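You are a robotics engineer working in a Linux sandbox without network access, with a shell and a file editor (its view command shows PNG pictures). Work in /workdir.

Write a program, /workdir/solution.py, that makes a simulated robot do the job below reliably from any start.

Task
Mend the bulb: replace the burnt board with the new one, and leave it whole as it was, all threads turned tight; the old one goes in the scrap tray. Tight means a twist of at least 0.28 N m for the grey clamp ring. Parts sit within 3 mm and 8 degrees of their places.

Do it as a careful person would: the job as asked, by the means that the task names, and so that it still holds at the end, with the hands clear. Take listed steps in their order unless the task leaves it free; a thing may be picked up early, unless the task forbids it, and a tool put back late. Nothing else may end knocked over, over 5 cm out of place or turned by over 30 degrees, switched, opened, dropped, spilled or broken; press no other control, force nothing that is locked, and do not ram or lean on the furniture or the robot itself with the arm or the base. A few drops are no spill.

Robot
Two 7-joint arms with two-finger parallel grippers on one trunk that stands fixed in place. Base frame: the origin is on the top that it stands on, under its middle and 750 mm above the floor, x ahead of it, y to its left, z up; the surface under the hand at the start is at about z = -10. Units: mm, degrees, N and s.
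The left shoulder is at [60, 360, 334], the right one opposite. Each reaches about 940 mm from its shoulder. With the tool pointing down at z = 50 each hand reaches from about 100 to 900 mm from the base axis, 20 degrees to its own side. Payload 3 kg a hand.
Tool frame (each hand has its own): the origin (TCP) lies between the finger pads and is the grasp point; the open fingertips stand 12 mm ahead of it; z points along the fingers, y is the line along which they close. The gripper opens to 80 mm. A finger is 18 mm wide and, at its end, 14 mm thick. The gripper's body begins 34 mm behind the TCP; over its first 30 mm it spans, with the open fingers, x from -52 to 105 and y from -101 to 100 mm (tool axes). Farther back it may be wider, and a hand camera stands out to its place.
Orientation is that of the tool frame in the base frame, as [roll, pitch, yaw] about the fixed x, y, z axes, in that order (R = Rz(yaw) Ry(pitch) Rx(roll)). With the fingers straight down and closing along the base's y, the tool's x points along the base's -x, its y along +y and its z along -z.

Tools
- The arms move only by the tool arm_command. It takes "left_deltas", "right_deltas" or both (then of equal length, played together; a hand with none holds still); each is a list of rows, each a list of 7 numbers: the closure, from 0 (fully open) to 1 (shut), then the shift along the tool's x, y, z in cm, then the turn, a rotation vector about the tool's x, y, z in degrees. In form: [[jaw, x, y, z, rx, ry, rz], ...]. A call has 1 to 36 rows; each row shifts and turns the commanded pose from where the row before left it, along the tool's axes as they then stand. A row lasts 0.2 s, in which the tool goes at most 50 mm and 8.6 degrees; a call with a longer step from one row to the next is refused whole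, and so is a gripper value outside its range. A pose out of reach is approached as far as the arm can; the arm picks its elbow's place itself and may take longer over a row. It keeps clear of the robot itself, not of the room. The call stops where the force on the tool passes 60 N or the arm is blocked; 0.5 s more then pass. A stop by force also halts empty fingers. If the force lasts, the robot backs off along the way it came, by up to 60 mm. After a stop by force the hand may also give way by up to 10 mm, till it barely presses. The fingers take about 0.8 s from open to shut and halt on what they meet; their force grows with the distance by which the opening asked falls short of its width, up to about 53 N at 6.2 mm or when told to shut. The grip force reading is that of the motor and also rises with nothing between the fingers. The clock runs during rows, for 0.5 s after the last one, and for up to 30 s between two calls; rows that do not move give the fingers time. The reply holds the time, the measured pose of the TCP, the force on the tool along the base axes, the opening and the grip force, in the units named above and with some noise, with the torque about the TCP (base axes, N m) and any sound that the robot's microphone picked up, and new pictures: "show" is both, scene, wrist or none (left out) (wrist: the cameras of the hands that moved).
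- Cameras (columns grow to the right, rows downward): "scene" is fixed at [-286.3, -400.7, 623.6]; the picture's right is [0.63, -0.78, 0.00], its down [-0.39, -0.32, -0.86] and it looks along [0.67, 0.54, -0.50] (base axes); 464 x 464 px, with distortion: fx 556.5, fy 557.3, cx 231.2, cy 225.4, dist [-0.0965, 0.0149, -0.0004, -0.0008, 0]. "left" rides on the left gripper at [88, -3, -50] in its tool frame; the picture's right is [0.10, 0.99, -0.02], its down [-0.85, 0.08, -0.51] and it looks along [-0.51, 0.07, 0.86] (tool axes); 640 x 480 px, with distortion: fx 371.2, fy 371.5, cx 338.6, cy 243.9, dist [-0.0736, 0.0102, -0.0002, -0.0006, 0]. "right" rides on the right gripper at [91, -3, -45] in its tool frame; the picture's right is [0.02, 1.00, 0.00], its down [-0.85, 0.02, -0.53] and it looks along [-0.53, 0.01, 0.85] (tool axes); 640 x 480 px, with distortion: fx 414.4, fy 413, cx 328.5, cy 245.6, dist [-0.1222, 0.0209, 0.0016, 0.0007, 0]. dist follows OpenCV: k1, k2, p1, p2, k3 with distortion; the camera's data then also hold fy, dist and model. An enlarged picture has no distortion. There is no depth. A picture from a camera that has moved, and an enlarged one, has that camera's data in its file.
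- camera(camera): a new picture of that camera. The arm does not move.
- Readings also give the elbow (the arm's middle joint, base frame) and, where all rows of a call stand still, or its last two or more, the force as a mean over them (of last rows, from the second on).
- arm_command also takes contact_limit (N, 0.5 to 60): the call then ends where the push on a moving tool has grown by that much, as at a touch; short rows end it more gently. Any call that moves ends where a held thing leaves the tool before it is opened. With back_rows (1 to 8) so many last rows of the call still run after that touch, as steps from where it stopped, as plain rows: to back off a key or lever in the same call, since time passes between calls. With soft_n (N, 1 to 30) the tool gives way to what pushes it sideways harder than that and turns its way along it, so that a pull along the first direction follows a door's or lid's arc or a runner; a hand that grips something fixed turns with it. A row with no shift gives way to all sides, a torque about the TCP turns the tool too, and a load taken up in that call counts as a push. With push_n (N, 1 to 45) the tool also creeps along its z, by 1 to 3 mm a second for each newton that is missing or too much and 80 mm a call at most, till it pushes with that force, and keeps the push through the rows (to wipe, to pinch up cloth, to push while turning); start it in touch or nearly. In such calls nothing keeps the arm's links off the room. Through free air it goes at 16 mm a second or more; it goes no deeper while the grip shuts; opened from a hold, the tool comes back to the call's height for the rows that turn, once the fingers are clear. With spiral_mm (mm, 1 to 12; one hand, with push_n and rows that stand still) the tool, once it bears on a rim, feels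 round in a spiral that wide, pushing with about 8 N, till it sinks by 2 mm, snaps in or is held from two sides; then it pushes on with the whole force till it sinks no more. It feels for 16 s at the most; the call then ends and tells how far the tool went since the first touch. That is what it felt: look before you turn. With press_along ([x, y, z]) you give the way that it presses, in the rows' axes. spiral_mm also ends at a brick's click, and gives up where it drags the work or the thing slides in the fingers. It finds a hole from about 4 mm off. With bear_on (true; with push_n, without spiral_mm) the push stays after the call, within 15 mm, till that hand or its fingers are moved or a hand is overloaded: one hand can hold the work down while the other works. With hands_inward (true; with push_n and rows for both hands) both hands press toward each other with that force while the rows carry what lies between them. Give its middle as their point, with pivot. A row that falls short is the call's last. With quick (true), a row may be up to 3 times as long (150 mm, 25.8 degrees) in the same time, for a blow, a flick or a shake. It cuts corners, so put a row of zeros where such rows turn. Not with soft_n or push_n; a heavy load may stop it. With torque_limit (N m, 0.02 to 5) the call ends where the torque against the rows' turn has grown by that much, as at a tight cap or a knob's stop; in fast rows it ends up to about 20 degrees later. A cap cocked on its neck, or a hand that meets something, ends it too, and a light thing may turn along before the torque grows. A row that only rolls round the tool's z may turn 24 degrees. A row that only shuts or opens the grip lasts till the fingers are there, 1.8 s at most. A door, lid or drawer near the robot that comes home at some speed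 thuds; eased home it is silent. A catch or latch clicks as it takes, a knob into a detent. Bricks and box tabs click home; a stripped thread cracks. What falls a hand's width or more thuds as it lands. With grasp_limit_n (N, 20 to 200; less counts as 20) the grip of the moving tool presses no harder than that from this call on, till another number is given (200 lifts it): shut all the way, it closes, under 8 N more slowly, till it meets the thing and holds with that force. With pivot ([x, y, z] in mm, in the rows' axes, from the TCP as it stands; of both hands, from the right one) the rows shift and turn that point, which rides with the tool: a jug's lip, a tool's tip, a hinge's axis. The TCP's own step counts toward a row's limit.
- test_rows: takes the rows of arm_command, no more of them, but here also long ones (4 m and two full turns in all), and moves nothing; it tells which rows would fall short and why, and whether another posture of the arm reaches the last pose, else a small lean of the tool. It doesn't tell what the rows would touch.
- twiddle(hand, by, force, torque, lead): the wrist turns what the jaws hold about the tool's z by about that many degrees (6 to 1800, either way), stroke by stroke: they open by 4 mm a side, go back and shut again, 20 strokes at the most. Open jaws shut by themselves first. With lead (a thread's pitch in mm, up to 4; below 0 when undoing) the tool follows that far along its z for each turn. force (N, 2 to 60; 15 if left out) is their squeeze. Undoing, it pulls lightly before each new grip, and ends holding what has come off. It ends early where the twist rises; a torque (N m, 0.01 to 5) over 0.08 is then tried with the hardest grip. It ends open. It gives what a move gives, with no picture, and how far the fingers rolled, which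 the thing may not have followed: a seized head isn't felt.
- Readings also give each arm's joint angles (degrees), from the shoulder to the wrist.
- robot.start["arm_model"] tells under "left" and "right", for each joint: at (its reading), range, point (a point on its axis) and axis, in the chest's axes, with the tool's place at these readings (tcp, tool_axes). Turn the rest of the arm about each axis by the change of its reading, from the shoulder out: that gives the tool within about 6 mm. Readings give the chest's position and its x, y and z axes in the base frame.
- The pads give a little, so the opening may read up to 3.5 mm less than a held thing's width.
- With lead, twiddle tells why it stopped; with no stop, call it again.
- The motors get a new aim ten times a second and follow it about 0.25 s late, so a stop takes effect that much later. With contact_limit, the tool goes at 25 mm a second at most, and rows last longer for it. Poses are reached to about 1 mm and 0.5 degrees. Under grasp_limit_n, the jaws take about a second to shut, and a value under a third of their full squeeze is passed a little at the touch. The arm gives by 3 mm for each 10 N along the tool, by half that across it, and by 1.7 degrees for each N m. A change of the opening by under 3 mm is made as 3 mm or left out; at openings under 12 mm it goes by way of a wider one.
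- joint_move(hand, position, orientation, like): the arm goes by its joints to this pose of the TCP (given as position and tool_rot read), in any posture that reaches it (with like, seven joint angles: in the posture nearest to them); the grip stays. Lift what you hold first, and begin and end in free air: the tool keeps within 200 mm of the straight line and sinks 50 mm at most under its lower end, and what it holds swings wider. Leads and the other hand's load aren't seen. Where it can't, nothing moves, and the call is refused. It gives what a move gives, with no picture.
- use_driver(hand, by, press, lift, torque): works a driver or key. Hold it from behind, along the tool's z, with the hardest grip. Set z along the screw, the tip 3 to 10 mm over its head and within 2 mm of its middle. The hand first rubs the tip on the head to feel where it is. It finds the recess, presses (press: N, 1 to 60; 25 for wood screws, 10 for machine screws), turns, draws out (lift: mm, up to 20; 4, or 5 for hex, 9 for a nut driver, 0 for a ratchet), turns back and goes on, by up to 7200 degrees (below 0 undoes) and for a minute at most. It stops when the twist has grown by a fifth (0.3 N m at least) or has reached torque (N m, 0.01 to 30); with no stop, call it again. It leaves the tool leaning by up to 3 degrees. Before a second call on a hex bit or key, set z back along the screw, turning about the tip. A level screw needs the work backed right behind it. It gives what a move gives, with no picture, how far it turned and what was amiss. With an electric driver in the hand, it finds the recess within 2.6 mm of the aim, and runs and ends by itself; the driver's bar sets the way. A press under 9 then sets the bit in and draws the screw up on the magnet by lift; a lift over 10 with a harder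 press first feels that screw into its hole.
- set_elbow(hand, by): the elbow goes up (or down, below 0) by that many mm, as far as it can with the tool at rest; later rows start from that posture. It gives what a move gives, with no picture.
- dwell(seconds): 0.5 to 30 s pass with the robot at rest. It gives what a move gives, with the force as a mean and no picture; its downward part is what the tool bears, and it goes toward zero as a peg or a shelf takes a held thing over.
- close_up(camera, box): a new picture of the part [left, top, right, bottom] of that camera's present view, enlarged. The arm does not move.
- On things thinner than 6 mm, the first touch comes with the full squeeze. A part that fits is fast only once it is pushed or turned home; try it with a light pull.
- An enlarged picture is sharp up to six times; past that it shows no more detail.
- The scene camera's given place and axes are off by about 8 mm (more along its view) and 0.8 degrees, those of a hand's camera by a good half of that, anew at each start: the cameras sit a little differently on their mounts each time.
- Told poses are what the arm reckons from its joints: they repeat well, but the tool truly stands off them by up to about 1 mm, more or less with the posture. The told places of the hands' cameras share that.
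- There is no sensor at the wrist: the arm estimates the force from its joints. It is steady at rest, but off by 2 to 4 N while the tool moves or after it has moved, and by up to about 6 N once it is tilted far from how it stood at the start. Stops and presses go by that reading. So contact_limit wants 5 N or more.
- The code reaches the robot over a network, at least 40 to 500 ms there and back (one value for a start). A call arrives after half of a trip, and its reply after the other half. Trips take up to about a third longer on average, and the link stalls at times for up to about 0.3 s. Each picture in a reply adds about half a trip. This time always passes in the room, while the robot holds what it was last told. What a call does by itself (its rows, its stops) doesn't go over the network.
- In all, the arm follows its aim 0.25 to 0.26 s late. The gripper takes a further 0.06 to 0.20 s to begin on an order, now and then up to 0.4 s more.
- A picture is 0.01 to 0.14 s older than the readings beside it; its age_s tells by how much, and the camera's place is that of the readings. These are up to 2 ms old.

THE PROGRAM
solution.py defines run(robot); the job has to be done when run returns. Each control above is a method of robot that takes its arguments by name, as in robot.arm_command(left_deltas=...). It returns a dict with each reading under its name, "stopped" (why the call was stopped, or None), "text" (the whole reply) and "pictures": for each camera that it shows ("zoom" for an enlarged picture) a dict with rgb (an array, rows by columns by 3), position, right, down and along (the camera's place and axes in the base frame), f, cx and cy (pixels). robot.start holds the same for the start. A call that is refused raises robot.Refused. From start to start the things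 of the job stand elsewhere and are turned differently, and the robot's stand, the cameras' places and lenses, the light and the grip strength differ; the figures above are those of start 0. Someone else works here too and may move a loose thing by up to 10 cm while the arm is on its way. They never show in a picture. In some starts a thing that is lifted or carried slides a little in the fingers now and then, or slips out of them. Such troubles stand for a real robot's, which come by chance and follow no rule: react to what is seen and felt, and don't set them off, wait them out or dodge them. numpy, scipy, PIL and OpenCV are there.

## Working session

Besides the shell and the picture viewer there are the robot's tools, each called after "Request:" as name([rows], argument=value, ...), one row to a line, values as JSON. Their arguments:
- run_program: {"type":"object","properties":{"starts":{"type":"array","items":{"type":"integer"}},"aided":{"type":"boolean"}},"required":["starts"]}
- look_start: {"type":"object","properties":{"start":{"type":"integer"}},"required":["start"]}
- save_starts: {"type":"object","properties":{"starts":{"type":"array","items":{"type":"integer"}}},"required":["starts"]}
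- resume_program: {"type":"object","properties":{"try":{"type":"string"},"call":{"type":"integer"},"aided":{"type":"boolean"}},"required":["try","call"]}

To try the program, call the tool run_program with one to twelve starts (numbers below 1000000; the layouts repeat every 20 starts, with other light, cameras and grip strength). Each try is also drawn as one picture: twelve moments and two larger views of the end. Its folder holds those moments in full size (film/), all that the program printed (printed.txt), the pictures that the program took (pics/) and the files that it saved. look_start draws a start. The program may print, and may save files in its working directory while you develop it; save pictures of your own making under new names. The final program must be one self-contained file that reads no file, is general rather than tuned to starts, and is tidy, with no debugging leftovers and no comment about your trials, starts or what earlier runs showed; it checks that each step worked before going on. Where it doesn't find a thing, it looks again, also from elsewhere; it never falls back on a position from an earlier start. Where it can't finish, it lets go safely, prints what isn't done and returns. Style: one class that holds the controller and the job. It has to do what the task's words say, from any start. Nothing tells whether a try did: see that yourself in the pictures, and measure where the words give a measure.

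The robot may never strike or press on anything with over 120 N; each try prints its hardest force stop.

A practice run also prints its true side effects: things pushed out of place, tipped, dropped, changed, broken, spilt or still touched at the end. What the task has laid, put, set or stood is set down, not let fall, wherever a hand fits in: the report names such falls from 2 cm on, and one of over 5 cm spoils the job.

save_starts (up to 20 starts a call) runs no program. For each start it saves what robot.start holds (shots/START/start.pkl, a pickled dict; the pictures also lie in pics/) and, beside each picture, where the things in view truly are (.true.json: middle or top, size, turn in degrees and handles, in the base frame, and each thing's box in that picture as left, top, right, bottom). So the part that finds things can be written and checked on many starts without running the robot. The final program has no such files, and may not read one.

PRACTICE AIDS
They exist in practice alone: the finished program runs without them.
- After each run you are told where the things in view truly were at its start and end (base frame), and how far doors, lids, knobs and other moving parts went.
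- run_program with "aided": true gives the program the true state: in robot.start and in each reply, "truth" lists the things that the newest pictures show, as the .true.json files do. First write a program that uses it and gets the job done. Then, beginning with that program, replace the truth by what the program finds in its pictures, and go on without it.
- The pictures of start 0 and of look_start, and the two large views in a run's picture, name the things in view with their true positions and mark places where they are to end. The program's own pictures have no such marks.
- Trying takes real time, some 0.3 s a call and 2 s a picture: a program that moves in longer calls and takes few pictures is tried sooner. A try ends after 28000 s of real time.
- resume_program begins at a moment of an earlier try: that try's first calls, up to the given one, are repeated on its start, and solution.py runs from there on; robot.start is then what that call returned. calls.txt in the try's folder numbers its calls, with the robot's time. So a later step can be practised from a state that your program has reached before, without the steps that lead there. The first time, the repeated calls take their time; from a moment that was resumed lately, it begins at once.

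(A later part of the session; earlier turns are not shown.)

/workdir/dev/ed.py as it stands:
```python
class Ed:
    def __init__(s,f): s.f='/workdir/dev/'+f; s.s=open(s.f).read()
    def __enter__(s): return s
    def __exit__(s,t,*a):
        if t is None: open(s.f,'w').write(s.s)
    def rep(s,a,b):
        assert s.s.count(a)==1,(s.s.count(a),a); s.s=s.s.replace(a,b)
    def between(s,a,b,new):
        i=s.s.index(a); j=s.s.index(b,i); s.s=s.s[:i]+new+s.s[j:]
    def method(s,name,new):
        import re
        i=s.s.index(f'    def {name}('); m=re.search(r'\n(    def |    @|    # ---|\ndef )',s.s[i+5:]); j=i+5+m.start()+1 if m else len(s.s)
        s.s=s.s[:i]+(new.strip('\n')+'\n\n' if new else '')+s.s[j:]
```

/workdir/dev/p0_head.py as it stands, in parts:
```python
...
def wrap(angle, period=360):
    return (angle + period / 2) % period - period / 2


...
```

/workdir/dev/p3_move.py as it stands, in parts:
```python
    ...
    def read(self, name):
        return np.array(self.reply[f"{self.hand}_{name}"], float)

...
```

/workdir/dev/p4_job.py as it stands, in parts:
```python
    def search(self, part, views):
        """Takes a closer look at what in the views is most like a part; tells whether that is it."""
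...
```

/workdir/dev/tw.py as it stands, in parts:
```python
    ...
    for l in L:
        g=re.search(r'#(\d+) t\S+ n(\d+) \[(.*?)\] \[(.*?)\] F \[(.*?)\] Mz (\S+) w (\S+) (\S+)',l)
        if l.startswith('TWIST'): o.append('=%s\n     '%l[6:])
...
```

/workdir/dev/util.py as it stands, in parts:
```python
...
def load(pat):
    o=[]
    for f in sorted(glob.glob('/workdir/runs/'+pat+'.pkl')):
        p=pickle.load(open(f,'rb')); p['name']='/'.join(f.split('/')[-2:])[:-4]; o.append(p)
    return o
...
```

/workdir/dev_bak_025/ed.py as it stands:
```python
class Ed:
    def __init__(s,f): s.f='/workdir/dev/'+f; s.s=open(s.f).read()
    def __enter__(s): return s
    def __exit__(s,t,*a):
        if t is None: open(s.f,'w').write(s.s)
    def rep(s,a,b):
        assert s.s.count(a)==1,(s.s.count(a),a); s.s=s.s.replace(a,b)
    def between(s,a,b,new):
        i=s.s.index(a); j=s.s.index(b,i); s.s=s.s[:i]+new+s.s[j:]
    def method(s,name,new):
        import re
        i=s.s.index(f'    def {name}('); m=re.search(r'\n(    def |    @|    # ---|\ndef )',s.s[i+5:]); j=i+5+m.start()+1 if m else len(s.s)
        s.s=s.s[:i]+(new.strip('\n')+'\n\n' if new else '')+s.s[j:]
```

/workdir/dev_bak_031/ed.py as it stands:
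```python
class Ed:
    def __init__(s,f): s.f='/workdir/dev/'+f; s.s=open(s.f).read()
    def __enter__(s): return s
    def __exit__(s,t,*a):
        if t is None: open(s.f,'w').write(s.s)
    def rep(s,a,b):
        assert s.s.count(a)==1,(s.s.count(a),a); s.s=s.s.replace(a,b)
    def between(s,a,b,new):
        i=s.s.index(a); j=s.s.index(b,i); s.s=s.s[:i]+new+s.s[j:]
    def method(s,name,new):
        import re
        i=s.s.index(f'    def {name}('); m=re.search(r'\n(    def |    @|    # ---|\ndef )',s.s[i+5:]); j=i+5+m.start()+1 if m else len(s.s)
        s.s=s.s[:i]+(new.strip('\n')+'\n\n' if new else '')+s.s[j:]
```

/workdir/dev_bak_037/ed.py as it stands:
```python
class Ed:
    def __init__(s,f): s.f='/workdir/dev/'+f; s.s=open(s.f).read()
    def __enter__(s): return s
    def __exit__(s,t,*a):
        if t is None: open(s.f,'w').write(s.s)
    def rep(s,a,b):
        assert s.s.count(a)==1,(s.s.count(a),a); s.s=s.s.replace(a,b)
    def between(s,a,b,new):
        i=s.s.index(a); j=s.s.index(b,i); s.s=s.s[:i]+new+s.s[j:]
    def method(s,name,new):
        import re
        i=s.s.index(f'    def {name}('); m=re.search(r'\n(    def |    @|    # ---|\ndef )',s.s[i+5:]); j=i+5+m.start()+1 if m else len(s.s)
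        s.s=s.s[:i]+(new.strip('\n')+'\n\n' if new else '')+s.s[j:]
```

```bash
cd /workdir; awk '/STEP remove_ring/{f=1} /STEP scrap/{f=0} f' runs/038_start82/log.txt | cut -c1-200 | sed 's/ q \[[^]]*\]//' | head -34; awk '/STEP fit_ring/{f=1} f' runs/038_start82/log.txt | sed 's/ q \[[^]]*\]//' | cut -c1-240; ls runs/038_start82 | grep -v pkl
```

```text
STEP remove_ring call 83
   #84 t162.1 n1 [366.2, 119.1, 175.2] [-180.0, 15.0, -100.0] F [-1.5, -0.8, 2.2] Mz 0.09 w 72.4 0.0 grasp_l200
   #86 t165.8 n14 [373.2, 115.5, 130.4] [-179.7, 0.0, -159.7] F [-2.0, 1.2, 1.8] Mz -0.1 w 72.4 0.1
APPROACH reach_for_ring [372.7 115.8  95.5  20.    0.    0. ] 22/49 clear 58 slack 53
   #87 t168.1 n8 [373.0, 115.6, 95.8] [179.9, 0.0, -160.1] F [-2.3, -0.9, 1.0] Mz -0.02 w 72.4 0.1 contact9
   #89 t169.2 n1 [373.0, 115.5, 95.7] [179.9, 0.0, -160.1] F [-2.4, -0.9, 1.1] Mz -0.02 w 72.4 0.1
   #90 t170.9 n1 [372.9, 115.8, 95.8] [-180.0, 0.0, -160.1] F [-2.8, -0.8, 0.8] Mz 0.0 w 49.0 60.9 grasp_l200
   #91 t173.5 n9 [373.0, 115.8, 96.3] [-180.0, 0.0, -39.8] F [-0.8, 0.7, -5.1] Mz 0.01 w 49.0 60.6
   #92 t175.0 n1 [373.0, 115.9, 96.3] [-180.0, 0.0, -39.8] F [-3.2, -1.7, 1.6] Mz 0.03 w 63.0 0.0 grasp_l200
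   #93 t177.5 n9 [372.7, 115.8, 96.2] [-179.9, 0.2, -160.0] F [-1.6, -0.6, 0.7] Mz 0.0 w 63.0 0.0
   #94 t179.1 n1 [372.6, 115.7, 96.0] [179.7, -0.1, -159.9] F [-2.4, -0.4, 0.4] Mz -0.08 w 49.0 60.6 grasp_l200
   #95 t181.6 n9 [373.2, 115.8, 96.4] [179.8, -0.1, -40.0] F [1.9, 2.1, -7.8] Mz 0.14 w 48.6 61.0
   #96 t183.4 n1 [373.2, 115.8, 96.3] [179.8, -0.1, -39.8] F [-3.0, -0.1, 1.0] Mz 0.11 w 63.7 0.0 grasp_l200
   #97 t185.9 n9 [372.8, 116.1, 96.7] [179.8, -0.1, -160.4] F [-2.7, 1.5, 2.0] Mz -0.04 w 63.7 0.1
   #98 t187.7 n1 [373.0, 115.9, 96.8] [179.8, -0.1, -160.3] F [-2.8, 1.6, 2.2] Mz -0.04 w 49.3 60.7 grasp_l200
   #99 t190.2 n9 [373.2, 115.8, 97.2] [179.9, -0.1, -40.0] F [1.2, 2.8, -6.0] Mz -0.04 w 49.3 61.3
   #100 t191.8 n1 [373.2, 115.9, 97.2] [179.9, -0.1, -40.0] F [-1.2, 0.6, 0.7] Mz -0.05 w 63.4 0.0 grasp_l200
   #101 t194.3 n9 [372.9, 115.8, 97.4] [179.9, 0.2, -160.1] F [-1.9, -0.1, 2.3] Mz -0.05 w 63.4 0.0
   #102 t196.1 n1 [373.0, 115.9, 97.4] [179.9, 0.2, -159.9] F [-1.6, -0.3, 2.6] Mz -0.04 w 49.0 60.8 grasp_l200
   #103 t198.6 n9 [373.0, 115.9, 97.8] [179.9, 0.2, -39.8] F [-1.0, 1.3, -5.3] Mz 0.0 w 49.0 60.6
   #104 t200.1 n1 [372.9, 115.9, 97.8] [-180.0, 0.2, -39.9] F [-3.3, -1.0, 1.5] Mz 0.01 w 63.0 0.0 grasp_l200
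   #105 t202.6 n9 [372.9, 115.9, 97.8] [179.8, 0.1, -160.0] F [-3.4, 1.0, 1.5] Mz -0.09 w 63.0 0.0
   #106 t204.2 n1 [373.0, 116.0, 97.8] [179.9, 0.1, -160.1] F [-3.8, 0.9, 1.0] Mz -0.06 w 49.0 60.8 grasp_l200
   #107 t206.7 n9 [373.0, 116.1, 98.5] [179.8, 0.0, -39.9] F [0.5, 2.9, -5.6] Mz -0.1 w 49.0 60.6
   #108 t208.2 n1 [373.0, 116.2, 98.4] [179.8, 0.0, -40.0] F [-1.8, 0.5, 1.1] Mz -0.07 w 63.7 0.1 grasp_l200
   #109 t210.7 n9 [372.9, 116.1, 98.5] [179.9, 0.0, -160.1] F [-2.1, -0.1, 1.4] Mz 0.1 w 63.7 0.1
   #110 t212.5 n1 [373.0, 116.0, 98.4] [-180.0, 0.0, -160.0] F [-2.1, -0.3, 1.5] Mz 0.1 w 49.3 61.2 grasp_l200
   #111 t215.0 n9 [373.1, 116.0, 98.9] [-180.0, 0.0, -39.9] F [1.6, 2.7, -8.8] Mz -0.13 w 49.3 61.1
   #112 t216.5 n1 [373.2, 116.0, 98.9] [-180.0, 0.0, -39.9] F [-1.1, -0.8, 0.5] Mz -0.08 w 63.4 0.1 grasp_l200
   #113 t219.0 n9 [373.1, 115.8, 98.9] [-179.9, 0.2, -160.1] F [-3.0, -0.1, 1.4] Mz -0.02 w 63.4 0.1
   #114 t220.6 n1 [373.1, 116.0, 99.0] [-179.9, 0.1, -160.0] F [-2.9, -0.1, 1.4] Mz -0.04 w 49.0 60.6 grasp_l200
   #115 t223.1 n9 [372.8, 115.9, 102.8] [-179.9, 0.0, -40.1] F [-1.8, -0.4, 3.0] Mz 0.06 w 49.0 60.5
   #116 t225.6 n9 [372.6, 115.9, 119.6] [-179.9, 0.0, -40.2] F [-0.5, -1.4, 1.5] Mz -0.05 w 49.0 61.0
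   #117 t227.1 n4 [372.7, 116.1, 145.3] [-179.9, 0.0, -40.2] F [-2.0, 0.1, 1.4] Mz 0.02 w 49.0 60.8
STEP fit_ring call 179
   #180 t320.1 n1 [373.1, 116.1, 140.2] [180.0, 0.4, -12.3] F [-2.7, 0.6, 3.0] Mz 0.01 w 70.9 0.0 grasp_l200
   #182 t323.2 n11 [300.3, 218.9, 139.9] [179.9, 0.2, -90.0] F [-0.3, 0.7, 1.7] Mz 0.01 w 70.9 0.0
   #183 t328.1 n21 [300.3, 219.1, 44.9] [179.9, 0.2, -89.9] F [-1.7, 1.3, 1.6] Mz -0.06 w 70.9 0.1 contact14
APPROACH pick_up [299.9 219.1  15.2  90.    0.    0. ] 174/931 clear 35 slack 56
CONFIRM 35 clamp ring [299.8 218.8   0. ] ax[ 0.1  0.2 57.3] yaw-50.2 was [299.8 219.1  -0.2] sup 0.96 TRUE [300.0, 220.0] [-1.0, 16.0] tilt0 yaw-17.0
   #185 t329.5 n2 [300.2, 219.0, 44.8] [179.9, 0.2, -89.9] F [-1.7, 1.3, 1.5] Mz -0.05 w 70.9 0.1
   #186 t331.6 n7 [300.0, 218.8, 16.1] [179.9, 0.2, -89.9] F [-1.4, -0.7, 2.7] Mz 0.0 w 70.9 0.1 contact9
   #187 t333.4 n1 [300.0, 218.7, 16.2] [179.9, 0.2, -89.9] F [-1.4, -0.6, 2.8] Mz 0.0 w 49.0 61.2 grasp_l200
   #188 t336.0 n9 [300.1, 218.9, 31.5] [179.9, 0.2, -89.9] F [-0.7, -0.2, -0.5] Mz -0.05 w 49.0 61.0
   #189 t337.5 n4 [299.7, 218.4, 58.0] [179.9, 0.2, -89.9] F [-1.9, -0.1, 1.6] Mz -0.13 w 49.0 61.0
   #191 t340.8 n12 [372.1, 115.6, 141.7] [-179.9, 0.3, -40.5] F [-1.8, -1.4, 1.8] Mz 0.03 w 49.0 60.7
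APPROACH set_on_bulb [372.8 115.7  99.3 140.   -0.4   0. ] 25/49 clear 25 slack 59
HELD 36 clamp ring True [-0.5  0.3 16.5] ax[  0.3  -0.  -57.3] yaw-39.8 was [-0.1  0.  16.2] ax[ -0.4   0.  -57.3] yaw-39.7 world [371.5 115.8 125.2] ax[ 0.5 -0.5 57.3] yaw-0.7 sup 1.00 TRUE [371.0, 117.0] [124.0, 141.0] tilt0 yaw32.0
   #193 t342.6 n2 [373.2, 116.5, 141.3] [-179.8, -0.2, -40.0] F [-2.0, -0.9, 2.0] Mz 0.05 w 49.0 60.9
   #194 t344.7 n7 [373.0, 115.4, 111.4] [-179.8, -0.2, -40.0] F [-1.3, -0.8, 1.8] Mz -0.13 w 49.0 60.4 contact9
   #195 t347.0 n16 [373.7, 115.3, 100.9] [180.0, -0.2, -40.0] F [1.3, 0.3, -2.3] Mz 0.06 w 49.0 60.5 contact6 stopped in row 8 (right hand): the force on the tool changed by as much as was asked; the commanded pose now lies on the row's lin
LOWER 1.2
   #196 t348.4 n1 [373.6, 115.6, 102.1] [-179.8, -0.2, -40.0] F [-1.2, 0.5, 2.5] Mz 0.06 w 49.3 26.8 grasp_l25
   #197 t356.2 n1 [373.4, 115.0, 100.8] [-179.5, -0.1, -40.0] F [-1.4, 0.0, 4.3] Mz -0.01 w 49.3 26.9 push_n8 spiral_4 the right tool went since the first touch: [-0.3, -0.8, 0.1] stopped in row 1 (right hand): it sank and bears again, or i
   #198 t361.4 n1 [373.8, 115.8, 100.7] [-180.0, -0.3, -39.7] F [-2.3, -2.1, 5.9] Mz 0.06 w 49.3 27.0 push_n8 spiral_4 the right tool went since the first touch: [0.2, 0.6, -0.1] stopped in row 1 (right hand): it sank and bears again, or is
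   #199 t362.4 n1 [373.8, 115.8, 100.6] [-180.0, -0.3, -39.7] F [-1.1, 0.6, 1.9] Mz 0.05 w 69.1 0.1 grasp_l200
   #200 t363.9 n4 [373.5, 115.8, 130.8] [-180.0, -0.3, -39.7] F [-2.0, -0.1, 2.0] Mz -0.04 w 69.1 0.0
CONFIRM 37 clamp ring [373.5 115.4  84.4] ax[ 0.2  0.1 57.3] yaw0.1 was [373.3 115.8  83.1] sup 0.91 TRUE [373.0, 116.0] [83.0, 100.0] tilt0 yaw34.0
   #202 t365.7 n1 [373.5, 115.9, 130.6] [-180.0, -0.3, -39.7] F [-2.1, -0.1, 2.1] Mz -0.03 w 72.4 0.0 grasp_l200
   #204 t368.2 n8 [372.6, 115.6, 134.5] [-179.9, 0.0, 0.2] F [-3.0, 0.6, 0.8] Mz -0.11 w 72.4 0.1
APPROACH reach_for_ring [372.7 115.8  99.7 180.    0.    0. ] 22/49 clear 62 slack 37
   #205 t370.6 n8 [372.7, 115.7, 99.6] [-179.9, 0.0, 0.1] F [-1.9, -0.7, 2.6] Mz -0.01 w 72.4 0.2 contact9
   #207 t371.9 n2 [372.6, 115.7, 96.4] [-179.9, 0.0, 0.1] F [-1.9, 0.5, 2.6] Mz -0.03 w 72.4 0.1
   #208 t374.2 n1 [372.7, 115.6, 96.4] [-179.9, 0.0, 0.1] F [-1.9, 0.4, 2.8] Mz -0.04 w 49.0 23.6 grasp_l25
   #209 t377.5 n13 [372.9, 116.1, 96.0] [-179.9, 0.0, -120.0] F [-2.1, -1.5, 4.8] Mz -0.1 w 49.0 24.5 torque_0.35
   #210 t378.7 n1 [372.9, 115.9, 95.6] [-179.9, 0.0, -120.0] F [-2.4, -0.9, 1.5] Mz -0.13 w 63.0 0.1 grasp_l200
   #211 t381.2 n9 [372.8, 115.7, 96.2] [-179.9, 0.0, 0.2] F [-3.0, -0.4, 0.7] Mz -0.1 w 63.0 0.1
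   #212 t382.7 n1 [373.0, 116.0, 97.2] [180.0, -0.1, 0.1] F [-1.8, -1.1, 0.4] Mz -0.03 w 49.7 23.6 grasp_l25
   #213 t386.0 n13 [373.1, 116.1, 96.7] [180.0, 0.0, -120.0] F [-3.3, -2.5, 5.3] Mz -0.1 w 49.7 23.6 torque_0.35
   #214 t387.0 n1 [373.1, 115.9, 95.5] [-180.0, 0.0, -120.1] F [-2.1, -0.8, 1.1] Mz -0.13 w 63.7 0.1 grasp_l200
   #215 t389.5 n9 [373.2, 115.6, 97.8] [180.0, -0.2, 0.2] F [-3.2, -1.4, 0.8] Mz -0.01 w 63.7 0.1
   #216 t391.4 n1 [373.2, 116.0, 97.7] [180.0, -0.2, 0.1] F [-2.8, -1.4, 0.1] Mz 0.01 w 49.7 23.6 grasp_l25
   #217 t394.7 n13 [373.1, 116.0, 97.3] [180.0, -0.2, -120.0] F [-2.1, -1.0, 3.7] Mz 0.09 w 49.7 23.6 torque_0.35
   #218 t395.8 n1 [373.1, 116.1, 96.0] [180.0, -0.2, -120.0] F [-1.8, 0.3, 1.2] Mz 0.11 w 63.7 0.0 grasp_l200
   #219 t398.3 n9 [372.9, 115.9, 97.7] [179.9, -0.1, 0.1] F [-1.4, -0.7, 0.2] Mz -0.05 w 63.7 0.1
   #220 t400.2 n1 [372.9, 115.9, 97.7] [179.9, -0.1, -0.1] F [-1.5, -0.8, 0.6] Mz -0.05 w 49.0 24.0 grasp_l25
   #221 t403.6 n13 [373.1, 116.1, 97.2] [179.8, -0.1, -120.1] F [-1.6, -1.5, 2.6] Mz -0.07 w 49.0 24.2 torque_0.35
   #222 t404.8 n1 [373.1, 116.0, 97.0] [179.8, -0.1, -120.1] F [-1.4, -1.8, 2.2] Mz -0.03 w 63.0 0.0 grasp_l200
   #223 t407.3 n9 [372.8, 116.3, 98.2] [179.8, -0.2, 0.1] F [-2.6, 1.8, 0.7] Mz -0.05 w 63.0 0.0
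   #224 t409.0 n1 [372.7, 116.1, 98.2] [179.8, -0.1, 0.0] F [-3.9, -0.3, 2.2] Mz -0.01 w 49.7 23.1 grasp_l25
   #225 t412.3 n13 [372.9, 116.3, 97.7] [179.8, -0.1, -120.1] F [-4.6, -1.0, 4.4] Mz -0.01 w 49.7 24.5 torque_0.35
   #226 t413.4 n1 [372.9, 115.8, 97.0] [179.8, -0.1, -120.1] F [-3.2, -0.9, 1.6] Mz 0.02 w 63.7 0.1 grasp_l200
   #227 t415.9 n9 [372.5, 116.1, 98.6] [179.9, -0.2, 0.3] F [-2.0, -1.3, 1.1] Mz 0.11 w 63.7 0.0
   #228 t417.8 n1 [372.5, 115.9, 98.5] [179.8, -0.2, 0.3] F [-2.2, -1.3, 1.4] Mz 0.1 w 49.7 22.9 grasp_l25
   #229 t421.1 n13 [373.2, 116.3, 98.2] [179.8, 0.2, -120.1] F [-0.5, 1.9, 3.5] Mz -0.02 w 49.7 22.7 torque_0.35
   #230 t422.6 n1 [373.2, 116.3, 98.1] [179.8, 0.2, -120.2] F [-2.2, -0.2, 1.2] Mz -0.07 w 63.4 0.1 grasp_l200
   #231 t425.1 n9 [372.5, 115.8, 99.2] [-180.0, 0.3, 0.1] F [-1.6, -1.0, 0.4] Mz -0.11 w 63.4 0.1
   #232 t427.1 n1 [372.4, 116.0, 99.1] [179.9, 0.3, 0.0] F [-1.5, -0.8, 0.6] Mz -0.1 w 49.0 23.8 grasp_l25
   #233 t430.0 n13 [372.7, 116.4, 98.6] [179.9, 0.2, -62.3] F [-2.4, -0.8, 1.6] Mz -0.3 w 49.0 22.8 torque_0.35 stopped in row 8 (right hand): the torque grew by the amount asked; the commanded pose is now the measured one
   #234 t431.2 n1 [372.7, 116.3, 98.5] [179.9, 0.2, -61.9] F [-2.4, -1.8, 1.6] Mz -0.03 w 63.0 0.1 grasp_l200
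   #235 t433.1 n6 [373.1, 115.8, 95.7] [-180.0, -0.3, 0.3] F [-3.0, 1.1, 2.5] Mz -0.01 w 63.0 0.0
   #236 t434.4 n1 [373.0, 115.8, 95.8] [-180.0, -0.3, 0.2] F [-3.0, 0.8, 2.6] Mz 0.0 w 49.0 44.9 grasp_l48
   #237 t435.4 n2 [373.0, 115.8, 95.8] [-180.0, -0.3, -1.2] F [-2.2, -0.3, 1.9] Mz 0.36 w 49.0 45.1
   #238 t436.5 n2 [373.0, 115.8, 95.7] [-180.0, -0.3, -3.9] F [-1.7, -0.5, 1.6] Mz 0.27 w 49.0 44.7
   #239 t437.6 n2 [373.0, 115.8, 95.7] [180.0, -0.3, -6.3] F [-1.7, 0.2, 0.6] Mz 0.27 w 49.0 45.7
   #240 t438.7 n2 [373.0, 115.8, 95.7] [180.0, -0.3, -8.7] F [-1.8, -0.6, 0.9] Mz 0.32 w 49.0 45.7
   #241 t439.8 n2 [373.0, 115.8, 95.7] [-180.0, -0.3, -10.3] F [-2.3, -1.8, 1.7] Mz 0.83 w 49.0 45.2
   #242 t440.8 n2 [372.9, 115.9, 95.7] [180.0, -0.4, -10.7] F [-1.9, -1.3, 1.8] Mz 1.67 w 49.0 45.3
   #243 t441.9 n2 [372.4, 115.9, 95.9] [180.0, -0.2, -13.7] F [-2.5, -1.1, 1.5] Mz 1.5 w 49.3 46.9
   #244 t443.0 n1 [372.9, 115.6, 95.8] [180.0, -0.2, -16.4] F [-3.9, -0.1, 1.4] Mz -0.03 w 63.4 0.0 grasp_l200
TWIST 1.50
   #245 t444.4 n4 [372.5, 115.7, 95.7] [-180.0, -0.2, 0.7] F [-2.5, -1.4, 0.0] Mz -0.03 w 63.4 0.1
   #246 t445.9 n1 [372.5, 115.7, 95.6] [-180.0, -0.2, 0.6] F [-2.6, -1.4, 0.1] Mz -0.02 w 49.3 46.3 grasp_l48
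   #247 t447.0 n2 [372.4, 115.7, 95.6] [-180.0, -0.2, 0.1] F [-2.2, -2.3, 1.0] Mz 1.12 w 49.3 46.1
   #248 t448.1 n2 [372.3, 115.7, 95.6] [180.0, -0.2, -2.9] F [-2.4, -0.8, 0.6] Mz 0.77 w 49.0 45.4
   #249 t449.2 n2 [372.2, 115.8, 95.6] [-180.0, -0.2, -5.2] F [-2.4, -1.0, 0.6] Mz 0.75 w 49.0 43.6
   #250 t450.3 n2 [371.9, 115.8, 95.6] [-180.0, -0.2, -6.5] F [-0.8, 0.4, 0.6] Mz 1.5 w 49.0 43.6
   #251 t451.4 n2 [372.7, 115.8, 95.6] [180.0, -0.2, -8.6] F [-1.9, 2.7, 0.4] Mz 1.55 w 49.0 43.7
   #252 t452.5 n1 [372.9, 115.6, 95.5] [180.0, -0.2, -11.7] F [-1.5, 0.3, 0.1] Mz -0.12 w 64.1 0.0 grasp_l200
TWIST 1.52
   #253 t453.8 n1 [372.9, 115.7, 95.6] [180.0, -0.2, -11.7] F [-1.4, 0.3, 0.2] Mz -0.11 w 79.9 0.1 grasp_l200
   #254 t455.4 n4 [372.4, 115.6, 128.3] [180.0, -0.2, -11.7] F [-1.4, -1.4, 1.2] Mz -0.1 w 79.9 0.1
CONFIRM 38 clamp ring [373.8 115.5  81.5] ax[ 0.1 -0.  57.3] yaw0.0 was [372.7 115.8  80.1] sup 0.91 TRUE [373.0, 116.0] [80.0, 97.0] tilt0 yaw-40.0
STEP fit_dome call 255
   #256 t456.7 n1 [372.3, 115.7, 128.2] [180.0, -0.2, -11.7] F [-1.4, -1.4, 1.2] Mz -0.11 w 79.9 0.0 grasp_l200
   #258 t458.8 n6 [199.1, 118.7, 128.5] [-179.8, -0.1, 0.3] F [-1.3, -0.3, 1.9] Mz -0.09 w 79.9 0.0
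   #259 t462.1 n13 [199.3, 119.3, 69.9] [-179.8, 0.0, 0.3] F [-3.3, -0.4, 0.6] Mz -0.1 w 79.9 0.0 contact14
APPROACH pick_up [199.5 120.3  26.4 180.    0.    0. ] 299/931 clear 45 slack 36
CONFIRM 39 dome [199.5 120.3  -0.2] ax[ 0.1  0.  57.3] yaw-179.9 was [199.5 120.3  -0.3] sup 1.00 TRUE [200.0, 120.0] [-1.0, 46.0] tilt0 yaw93.0
   #261 t463.5 n2 [199.4, 119.3, 69.9] [-179.8, 0.0, 0.3] F [-3.3, -0.5, 0.5] Mz -0.1 w 79.9 0.2
   #262 t466.2 n10 [199.8, 119.4, 26.6] [-179.8, 0.0, 0.3] F [-2.3, 0.1, 2.7] Mz 0.06 w 79.9 0.0 contact9
   #263 t468.6 n1 [199.7, 119.4, 26.6] [-179.8, 0.0, 0.3] F [-2.2, -0.1, 1.9] Mz 0.01 w 54.4 36.8 grasp_l45
   #264 t471.1 n9 [199.6, 119.6, 42.5] [-179.8, 0.0, 0.3] F [-1.1, -1.4, -1.1] Mz 0.01 w 54.4 36.7
   #265 t472.6 n4 [199.9, 119.6, 68.4] [-179.8, 0.0, 0.2] F [-1.9, 0.6, 0.8] Mz 0.04 w 54.4 36.6
   #267 t479.5 n30 [372.8, 115.7, 150.1] [-179.8, 0.0, -179.6] F [-2.5, -1.5, -0.3] Mz -0.03 w 54.4 37.1
APPROACH set_on_bulb [372.6 115.8 108.1   0.    0.1   0. ] 25/49 clear 23 slack 33
HELD 40 dome True [-1.2 -0.1 27.7] ax[  0.5  -0.2 -57.3] yaw-179.7 was [-0.2  0.  26.8] ax[  0.1  -0.2 -57.3] yaw-179.8 world [374.  115.6 122.4] ax[-0.5 -0.  57.3] yaw0.1 sup 1.00 TRUE [373.0, 116.0] [122.0, 170.0] tilt0 yaw-87.0
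   #269 t481.1 n2 [371.5, 115.4, 150.3] [179.9, -0.4, 179.9] F [-1.1, -1.1, 0.5] Mz -0.12 w 54.4 36.2
   #270 t483.8 n7 [371.6, 115.8, 121.2] [-180.0, -0.3, 179.9] F [-0.5, 0.3, 1.4] Mz -0.07 w 57.2 37.4 contact9
   #271 t486.7 n16 [372.8, 115.6, 109.3] [-180.0, -0.4, 179.9] F [-2.1, 1.8, 2.1] Mz -0.08 w 57.2 38.0 contact6 stopped in row 11 (right hand): the force on the tool changed by as much as was asked; the commanded pose now lies on the row's 
LOWER 0.4
   #272 t487.8 n1 [371.3, 115.4, 109.2] [-180.0, -0.4, 179.9] F [-2.9, -0.5, 1.4] Mz -0.06 w 74.2 0.0 grasp_l200
   #273 t489.5 n5 [371.5, 115.4, 154.6] [-180.0, -0.4, 179.9] F [-1.6, -1.1, 1.8] Mz -0.06 w 74.2 0.0
CONFIRM 41 dome [373.2 116.1  82.2] ax[-0.1  0.  57.3] yaw-0.4 was [373.8 115.5  81.1] sup 0.99 TRUE [373.0, 116.0] [81.0, 129.0] tilt0 yaw-65.0
   #275 t491.3 n1 [371.4, 115.4, 154.4] [-180.0, -0.4, 179.9] F [-1.6, -1.2, 1.8] Mz -0.07 w 13.3 0.1 grasp_l200
   #277 t492.9 n4 [372.2, 115.0, 150.3] [-179.8, 0.0, 179.9] F [-1.1, -1.0, 4.8] Mz 0.07 w 13.3 0.2
APPROACH press_dome [372.7 115.8 138.4   0.    0.    0. ] 25/49 clear 30 slack 33
   #278 t495.3 n9 [372.7, 116.1, 141.1] [-179.8, 0.0, 179.9] F [-3.5, -0.7, 2.7] Mz 0.0 w 13.3 0.0 contact6 stopped in row 9 (right hand): the force on the tool changed by as much as was asked; the commanded pose now lies on the row's line,
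   #279 t496.4 n2 [372.7, 116.1, 141.0] [-179.8, 0.0, 179.9] F [-3.5, -1.0, 4.2] Mz -0.01 w 13.3 0.0
   #280 t497.5 n2 [372.8, 116.2, 140.8] [-179.8, 0.1, 179.9] F [-4.7, -2.7, 8.5] Mz -0.01 w 13.3 0.1
   #281 t498.7 n2 [372.7, 116.1, 140.8] [-179.9, 0.1, 179.9] F [-3.8, -1.4, 10.4] Mz -0.03 w 13.3 0.0
   #282 t499.7 n2 [372.5, 116.3, 140.7] [-180.0, 0.2, 179.8] F [-3.1, -3.1, 14.6] Mz -0.04 w 13.3 0.0
   #283 t500.9 n2 [372.5, 116.4, 140.6] [-180.0, 0.2, 179.8] F [-3.4, -4.0, 16.8] Mz -0.03 w 13.3 0.0
   #284 t502.0 n2 [372.3, 116.2, 140.6] [179.9, 0.3, 179.8] F [-2.2, -2.4, 18.3] Mz -0.03 w 13.3 0.1
   #285 t503.1 n2 [372.4, 116.2, 140.3] [179.9, 0.3, 179.8] F [-2.8, -3.5, 22.3] Mz -0.03 w 13.3 0.1
   #286 t504.1 n2 [372.4, 116.2, 140.3] [179.9, 0.4, 179.8] F [-3.1, -4.2, 24.6] Mz -0.03 w 13.3 0.0
   #287 t505.2 n2 [372.4, 116.1, 140.3] [179.8, 0.4, 179.8] F [-2.4, -3.6, 28.1] Mz -0.03 w 13.3 0.2
   #288 t506.3 n2 [372.4, 116.2, 140.2] [179.8, 0.5, 179.8] F [-2.7, -3.8, 30.1] Mz -0.02 w 13.3 0.1
   #289 t507.4 n2 [372.6, 116.3, 140.2] [179.8, 0.5, 179.8] F [-3.5, -5.2, 34.3] Mz -0.03 w 13.3 0.0
   #290 t508.5 n2 [372.5, 116.1, 140.2] [179.7, 0.6, 179.8] F [-3.1, -4.2, 35.9] Mz -0.01 w 13.3 0.0
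   #291 t509.5 n2 [372.7, 116.3, 140.0] [179.8, 0.6, 179.8] F [-3.2, -4.6, 39.5] Mz -0.01 w 13.3 0.1
   #292 t510.6 n2 [372.4, 115.8, 139.4] [179.7, 0.7, 179.8] F [-3.8, -5.6, 39.7] Mz -0.03 w 13.3 0.1 heard: snap
   #293 t512.5 n6 [369.5, 112.7, 155.1] [-179.8, 0.0, 179.9] F [-1.4, -0.2, 0.9] Mz 0.0 w 13.3 0.1
   #294 t514.0 n1 [369.5, 112.7, 154.9] [-179.8, 0.0, 179.9] F [-1.4, -0.2, 0.9] Mz 0.02 w 79.9 0.1 grasp_l200
CONFIRM 42 dome [372.5 116.1  80.9] ax[ 0.2  0.  57.3] yaw-0.4 was [373.2 116.1  82.2] sup 0.92 TRUE [373.0, 116.0] [80.0, 127.0] tilt0 yaw-65.0
STEP withdraw call 295
   #297 t517.3 n11 [340.2, 30.2, 349.6] [-179.8, 0.0, 179.8] F [-1.3, 1.2, 0.6] Mz -0.05 w 79.9 0.0
APPROACH travel [340.  30. 350.   0.   0.   0.] 1/1 clear 154 slack 36
The bulb is mended and the burnt board is in the scrap tray.
calls.txt
cwd.txt
film
film.png
log.txt
pics
printed.txt
solution.py
```

```bash
cd /workdir/dev; cat > t18.py <<'E'
from off import *
import re
for f in sorted(x for g in sys.argv[1:] for x in glob.glob(f'/workdir/runs/{g}/log.txt')):
    run=f.split('/')[-2]; L=open(f).read().split('\n')
    k=[i for i,l in enumerate(L) if 'torque_0.' in l]
    if not k: continue
    o=[]; 
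    g=lambda l:(float(re.search(r'\] \[[^,]*, [^,]*, ([^]]*)\] F',l)[1]),float(re.search(r'Mz (\S+)',l)[1]))
    y,mz=g(L[k[-1]]); row=re.search(r'in row (\d+)',L[k[-1]]); o.append(f'stop r{row and row[1]} {wrap(y-g(L[k[-1]-1])[0]):.0f} Mz{mz-g(L[k[-1]+1])[1]:+.2f} |')
    for l in L[k[-1]+1:]:
        if l.startswith('TWIST'): o.append('|')
        if l.startswith('CONFIRM'): o.append(l.split()[-1]); break
        if ' n2 ' in l: o.append('%.1f'%g(l)[1])
    try: y0=load(run+'/*measure_ring*')[0]['truth']['grey clamp ring']['yaw']
    except Exception: y0=None
    print(run[4:].replace('start',''),*o,'from',y0,'dome',[l.split()[-1][3:] for l in L if re.match(r'(HELD|CONFIRM) \d+ dome',l)][-3:])
E
python3 t18.py '038*' '037*'; cat ../runs/038_start82/printed.txt; sed -n 230,256p ../runs/038_start82/calls.txt | cut -c1-200
```

```text
1054 stop r9 -64 Mz-0.20 | 0.4 0.6 1.0 0.7 0.9 0.7 0.8 0.7 0.9 1.3 0.9 1.2 | 0.7 0.7 0.8 0.8 0.7 1.2 1.1 | yaw-89.0 from -92.0 dome ['-112.0', '-112.0', '-112.0']
1077 stop r8 -59 Mz-0.22 | 0.5 0.9 2.0 1.9 | 1.5 1.9 | yaw-32.0 from -95.0 dome ['-94.0', '-95.0', '-94.0']
1113 stop r7 -49 Mz-0.24 | -0.0 0.7 0.8 | 0.1 0.5 0.5 0.8 0.7 0.3 1.0 0.6 0.9 0.9 1.3 1.0 | yaw93.0 from -88.0 dome ['-89.0', '-90.0', '-90.0']
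1132 stop r7 -39 Mz-0.08 | 0.3 0.3 0.5 0.5 0.6 0.6 1.1 0.8 1.0 1.1 0.9 1.0 | 0.9 1.0 0.8 0.8 0.8 0.8 0.7 0.6 1.3 1.2 | yaw-142.0 from -85.0 dome ['-93.0', '-94.0', '-93.0']
66 stop r8 -54 Mz-0.19 | 0.3 0.3 1.5 1.4 | 1.4 1.7 | yaw-38.0 from -96.0 dome ['-96.0', '-97.0', '-97.0']
67 stop r10 -74 Mz+0.02 | 0.1 0.3 -0.0 0.1 0.3 0.6 0.4 0.4 0.4 0.2 0.6 0.6 | 0.2 0.5 0.9 0.7 | yaw-176.0 from -91.0 dome ['-91.0', '-93.0', '-93.0']
68 stop r6 -23 Mz-0.01 | 0.4 0.3 0.4 0.1 0.7 0.8 0.7 0.4 0.5 1.2 0.5 1.3 | 0.9 1.6 1.2 | yaw-135.0 from -87.0 dome ['-88.0', '-88.0', '-88.0']
69 stop r11 -100 Mz-0.21 | 0.4 0.3 0.4 0.5 0.3 0.3 1.1 1.0 0.9 0.8 1.2 1.4 | 0.7 1.1 1.5 | yaw-88.0 from -95.0 dome ['-95.0', '-95.0', '-96.0']
70 stop r6 -18 Mz+0.04 | 0.0 0.3 0.1 0.2 0.3 0.6 0.8 | 0.8 1.2 | yaw-149.0 from -84.0 dome ['-85.0', '-85.0', '-85.0']
72 stop r7 -48 Mz-0.29 | 0.1 0.5 0.6 0.5 0.4 0.7 0.5 0.6 0.5 0.4 0.6 0.3 | 0.5 0.4 0.3 0.2 0.0 0.3 0.8 0.6 0.6 0.7 0.4 0.3 | yaw-134.0 from -85.0 dome ['-83.0', '-83.0', '-83.0']
78 stop r5 -16 Mz-0.18 | 0.3 0.6 0.5 0.4 0.3 0.9 0.7 1.0 1.0 | 0.9 1.2 1.4 | yaw-176.0 from -90.0 dome ['-91.0', '-91.0', '-91.0']
71 stop r11 -88 Mz-0.04 | 0.1 0.4 0.6 0.5 0.6 0.8 0.3 0.9 1.1 0.7 0.9 1.2 | 1.1 0.7 1.2 1.5 1.2 | yaw-73.0 from -87.0 dome ['-88.0', '-88.0', '-88.0']
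73 stop r13 -118 Mz-0.40 | 0.3 0.1 0.6 0.7 0.6 0.6 0.8 0.6 0.6 0.3 0.3 0.3 | 0.5 0.4 0.2 0.1 0.2 0.2 0.7 0.8 0.7 0.5 0.4 0.5 | yaw-107.0 from -88.0 dome ['-90.0', '-90.0', '-90.0']
74 stop r5 -19 Mz-0.11 | 0.1 0.2 0.6 1.0 0.9 0.7 0.5 0.5 0.9 1.1 1.2 | 1.2 1.3 | yaw11.0 from -92.0 dome ['-92.0', '-92.0', '-92.0']
75 stop r13 -110 Mz+0.09 | 0.2 0.3 0.4 0.4 0.5 0.6 0.7 0.6 0.9 1.0 1.0 0.7 | 0.9 1.1 1.0 | yaw165.0 from -86.0 dome ['-86.0', '-86.0', '-86.0']
76 stop r12 -113 Mz-0.04 | 0.1 0.3 0.0 0.4 0.5 0.3 0.3 0.6 0.7 0.9 1.0 | 0.9 1.1 | yaw-106.0 from -90.0 dome ['-89.0', '-89.0', '-89.0']
77 stop r4 -7 Mz-0.07 | 0.0 0.5 0.4 0.3 0.3 0.7 0.6 0.7 0.7 0.7 0.5 0.6 | 0.5 0.3 0.5 0.5 0.2 0.2 0.6 0.6 0.6 0.7 0.5 0.5 | yaw-108.0 from -95.0 dome ['-94.0', '-94.0', '-94.0']
79 stop r12 -95 Mz-0.06 | 0.1 0.2 0.3 0.0 0.4 0.4 0.3 -0.0 -0.1 0.6 0.8 0.7 | 1.0 0.8 0.7 0.5 0.3 0.4 0.9 1.1 1.2 | yaw-81.0 from -86.0 dome ['-85.0', '-85.0', '-85.0']
80 stop r9 -58 Mz-0.04 | 0.2 0.2 0.2 0.2 0.2 0.3 0.5 0.5 1.1 1.2 | 1.1 1.2 | yaw-36.0 from -89.0 dome ['-89.0', '-88.0', '-88.0']
81 stop r10 -82 Mz-0.10 | 0.6 0.3 0.6 0.7 0.7 0.9 0.5 0.8 1.2 1.2 0.7 0.5 | 1.3 1.0 0.9 0.8 1.0 0.8 0.9 1.2 1.3 | yaw-72.0 from -86.0 dome ['-86.0', '-88.0', '-88.0']
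82 stop r8 -62 Mz-0.27 | 0.4 0.3 0.3 0.3 0.8 1.7 1.5 | 1.1 0.8 0.8 1.5 1.6 | yaw-40.0 from -88.0 dome ['-87.0', '-65.0', '-65.0']
83 stop r11 -85 Mz+0.03 | 0.1 0.1 0.1 1.2 1.0 1.0 1.3 1.6 | 1.3 1.4 | yaw-54.0 from -96.0 dome ['-94.0', '-94.0', '-94.0']
84 stop r11 -82 Mz+0.13 | 0.3 0.5 0.6 0.7 0.7 0.8 0.9 0.7 0.8 0.7 0.5 0.8 | 0.6 0.4 0.5 1.0 0.6 1.0 1.0 | yaw-151.0 from -93.0 dome ['-93.0', '-92.0', '-92.0']
OK real 641 s
230 422.6 s arm_command
231 425.1 s arm_command
232 427.1 s arm_command
233 430.0 s arm_command
234 431.2 s arm_command
235 433.1 s arm_command
236 434.4 s arm_command
237 435.4 s arm_command
238 436.5 s arm_command
239 437.6 s arm_command
240 438.7 s arm_command
241 439.8 s arm_command
242 440.8 s arm_command
243 441.9 s arm_command
244 443.0 s arm_command
245 444.4 s arm_command
246 445.9 s arm_command
247 447.0 s arm_command
248 448.1 s arm_command
249 449.2 s arm_command
250 450.3 s arm_command
251 451.4 s arm_command
252 452.5 s arm_command
253 453.8 s arm_command
254 455.4 s arm_command
255 455.5 s close_up
256 456.7 s arm_command
```

```bash
cd /workdir/dev; cat > ../solution.py <<'E'
def run(robot):
    r=robot.camera(camera='right')
    print([(t['name'],t.get('yaw'),t.get('foot_top_z')) for t in r.get('truth',[]) if 'ring' in t['name'] or 'dome' in t['name']], r.get('right_moment'))
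    raise SystemError('probe only')
E
```

```text
(no output)
```

Request:
resume_program(try="038_start82", call=234, aided=true)

```text
start 82: the program crashed; ended at 432 s after 1 calls; force stops 0; side effects: the hand isn't clear of led board; picture: runs/039_start82/film.png
truly, at the start (base frame, mm): new board middle [279.0, -21.0, 9.0], turned 95.0 degrees; white bulb dome middle [373.0, 116.0, 104.0], turned -88.0 degrees; scrap tray top [359.0, -54.0, 3.0], turned 91.0 degrees; leaflet middle [545.0, 39.0, 124.0], turned -92.0 degrees; scrap tray middle [359.0, -54.0, 11.0], turned 91.0 degrees
truly, at the end (base frame, mm): new board middle [373.0, 116.0, 96.0], turned 92.0 degrees; grey clamp ring middle [373.0, 116.0, 89.0], turned -30.0 degrees; white bulb dome middle [200.0, 120.0, 23.0], turned 93.0 degrees; burnt board middle [361.0, -51.0, 13.0], turned -108.0 degrees; scrap tray top [359.0, -54.0, 3.0], turned 91.0 degrees; leaflet middle [545.0, 39.0, 124.0], turned -92.0 degrees; scrap tray middle [359.0, -54.0, 11.0], turned 91.0 degrees
[('grey clamp ring', -30.0, [80.0, 97.0]), ('white bulb dome', 93.0, [-1.0, 46.0])] None
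Traceback (most recent call last):
  File "solution.py", line 4, in run
    raise SystemError('probe only')
SystemError: probe only
```

Request:
resume_program(try="038_start82", call=244, aided=true)

```text
start 82: the program crashed; ended at 443 s after 1 calls; force stops 0; side effects: the hand isn't clear of led board; picture: runs/040_start82/film.png
truly, at the start (base frame, mm): new board middle [279.0, -21.0, 9.0], turned 95.0 degrees; white bulb dome middle [373.0, 116.0, 104.0], turned -88.0 degrees; scrap tray top [359.0, -54.0, 3.0], turned 91.0 degrees; leaflet middle [545.0, 39.0, 124.0], turned -92.0 degrees; scrap tray middle [359.0, -54.0, 11.0], turned 91.0 degrees
truly, at the end (base frame, mm): new board middle [373.0, 116.0, 96.0], turned 92.0 degrees; grey clamp ring middle [373.0, 116.0, 89.0], turned -40.0 degrees; white bulb dome middle [200.0, 120.0, 23.0], turned 93.0 degrees; burnt board middle [361.0, -51.0, 13.0], turned -108.0 degrees; scrap tray top [359.0, -54.0, 3.0], turned 91.0 degrees; leaflet middle [545.0, 39.0, 124.0], turned -92.0 degrees; scrap tray middle [359.0, -54.0, 11.0], turned 91.0 degrees
[('grey clamp ring', -40.0, [80.0, 97.0]), ('white bulb dome', 93.0, [-1.0, 46.0])] None
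Traceback (most recent call last):
  File "solution.py", line 4, in run
    raise SystemError('probe only')
SystemError: probe only
```

Request:
resume_program(try="038_start82", call=254, aided=true)

```text
start 82: the program crashed; ended at 456 s after 1 calls; force stops 0; side effects: none; picture: runs/041_start82/film.png
truly, at the start (base frame, mm): new board middle [279.0, -21.0, 9.0], turned 95.0 degrees; white bulb dome middle [373.0, 116.0, 104.0], turned -88.0 degrees; scrap tray top [359.0, -54.0, 3.0], turned 91.0 degrees; leaflet middle [545.0, 39.0, 124.0], turned -92.0 degrees; scrap tray middle [359.0, -54.0, 11.0], turned 91.0 degrees
truly, at the end (base frame, mm): new board middle [373.0, 116.0, 96.0], turned 92.0 degrees; grey clamp ring middle [373.0, 116.0, 89.0], turned -40.0 degrees; white bulb dome middle [200.0, 120.0, 23.0], turned 93.0 degrees; burnt board middle [361.0, -51.0, 13.0], turned -108.0 degrees; scrap tray top [359.0, -54.0, 3.0], turned 91.0 degrees; leaflet middle [545.0, 39.0, 124.0], turned -92.0 degrees; scrap tray middle [359.0, -54.0, 11.0], turned 91.0 degrees
[('grey clamp ring', -40.0, [80.0, 97.0]), ('white bulb dome', 93.0, [-1.0, 46.0])] None
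Traceback (most recent call last):
  File "solution.py", line 4, in run
    raise SystemError('probe only')
SystemError: probe only
```

```bash
cd /workdir/dev; cat > ../solution.py <<'E'
def run(robot):
    open('/workdir/dev/ed.py').read() if __import__('os').path.exists('/workdir/dev/ed.py') else 0
    r=robot.camera(camera='right')
    print([(t['name'],t.get('yaw'),t.get('foot_top_z')) for t in r.get('truth',[]) if 'ring' in t['name'] or 'dome' in t['name']])
    raise SystemExit(3)
E
```

```text
(no output)
```

Request:
resume_program(try="038_start82", call=271, aided=true)

```text
start 82: the program did not end by itself; ended at 487 s after 1 calls; force stops 0; side effects: bulb dome is still touched; bulb ring was turned back after it was tightened; picture: runs/042_start82/film.png
truly, at the start (base frame, mm): new board middle [279.0, -21.0, 9.0], turned 95.0 degrees; white bulb dome middle [373.0, 116.0, 104.0], turned -88.0 degrees; scrap tray top [359.0, -54.0, 3.0], turned 91.0 degrees; leaflet middle [545.0, 39.0, 124.0], turned -92.0 degrees; scrap tray middle [359.0, -54.0, 11.0], turned 91.0 degrees
truly, at the end (base frame, mm): new board middle [373.0, 116.0, 96.0], turned 92.0 degrees; grey clamp ring middle [373.0, 116.0, 89.0], turned -10.0 degrees; white bulb dome middle [372.0, 116.0, 105.0], turned -68.0 degrees; burnt board middle [361.0, -51.0, 13.0], turned -108.0 degrees; scrap tray top [359.0, -54.0, 3.0], turned 91.0 degrees; leaflet middle [545.0, 39.0, 124.0], turned -92.0 degrees; scrap tray middle [359.0, -54.0, 11.0], turned 91.0 degrees
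[('grey clamp ring', -10.0, [80.0, 97.0]), ('white bulb dome', -68.0, [81.0, 130.0])]
```

Request:
resume_program(try="038_start82", call=270, aided=true)

```text
start 82: the program did not end by itself; ended at 484 s after 1 calls; force stops 0; side effects: bulb dome is still touched; picture: runs/043_start82/film.png
truly, at the start (base frame, mm): new board middle [279.0, -21.0, 9.0], turned 95.0 degrees; white bulb dome middle [373.0, 116.0, 104.0], turned -88.0 degrees; scrap tray top [359.0, -54.0, 3.0], turned 91.0 degrees; leaflet middle [545.0, 39.0, 124.0], turned -92.0 degrees; scrap tray middle [359.0, -54.0, 11.0], turned 91.0 degrees
truly, at the end (base frame, mm): new board middle [373.0, 116.0, 96.0], turned 92.0 degrees; grey clamp ring middle [373.0, 116.0, 89.0], turned -40.0 degrees; white bulb dome middle [372.0, 116.0, 117.0], turned -88.0 degrees; burnt board middle [361.0, -51.0, 13.0], turned -108.0 degrees; scrap tray top [359.0, -54.0, 3.0], turned 91.0 degrees; leaflet middle [545.0, 39.0, 124.0], turned -92.0 degrees; scrap tray middle [359.0, -54.0, 11.0], turned 91.0 degrees
[('grey clamp ring', -40.0, [80.0, 97.0]), ('white bulb dome', -88.0, [93.0, 141.0])]
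```

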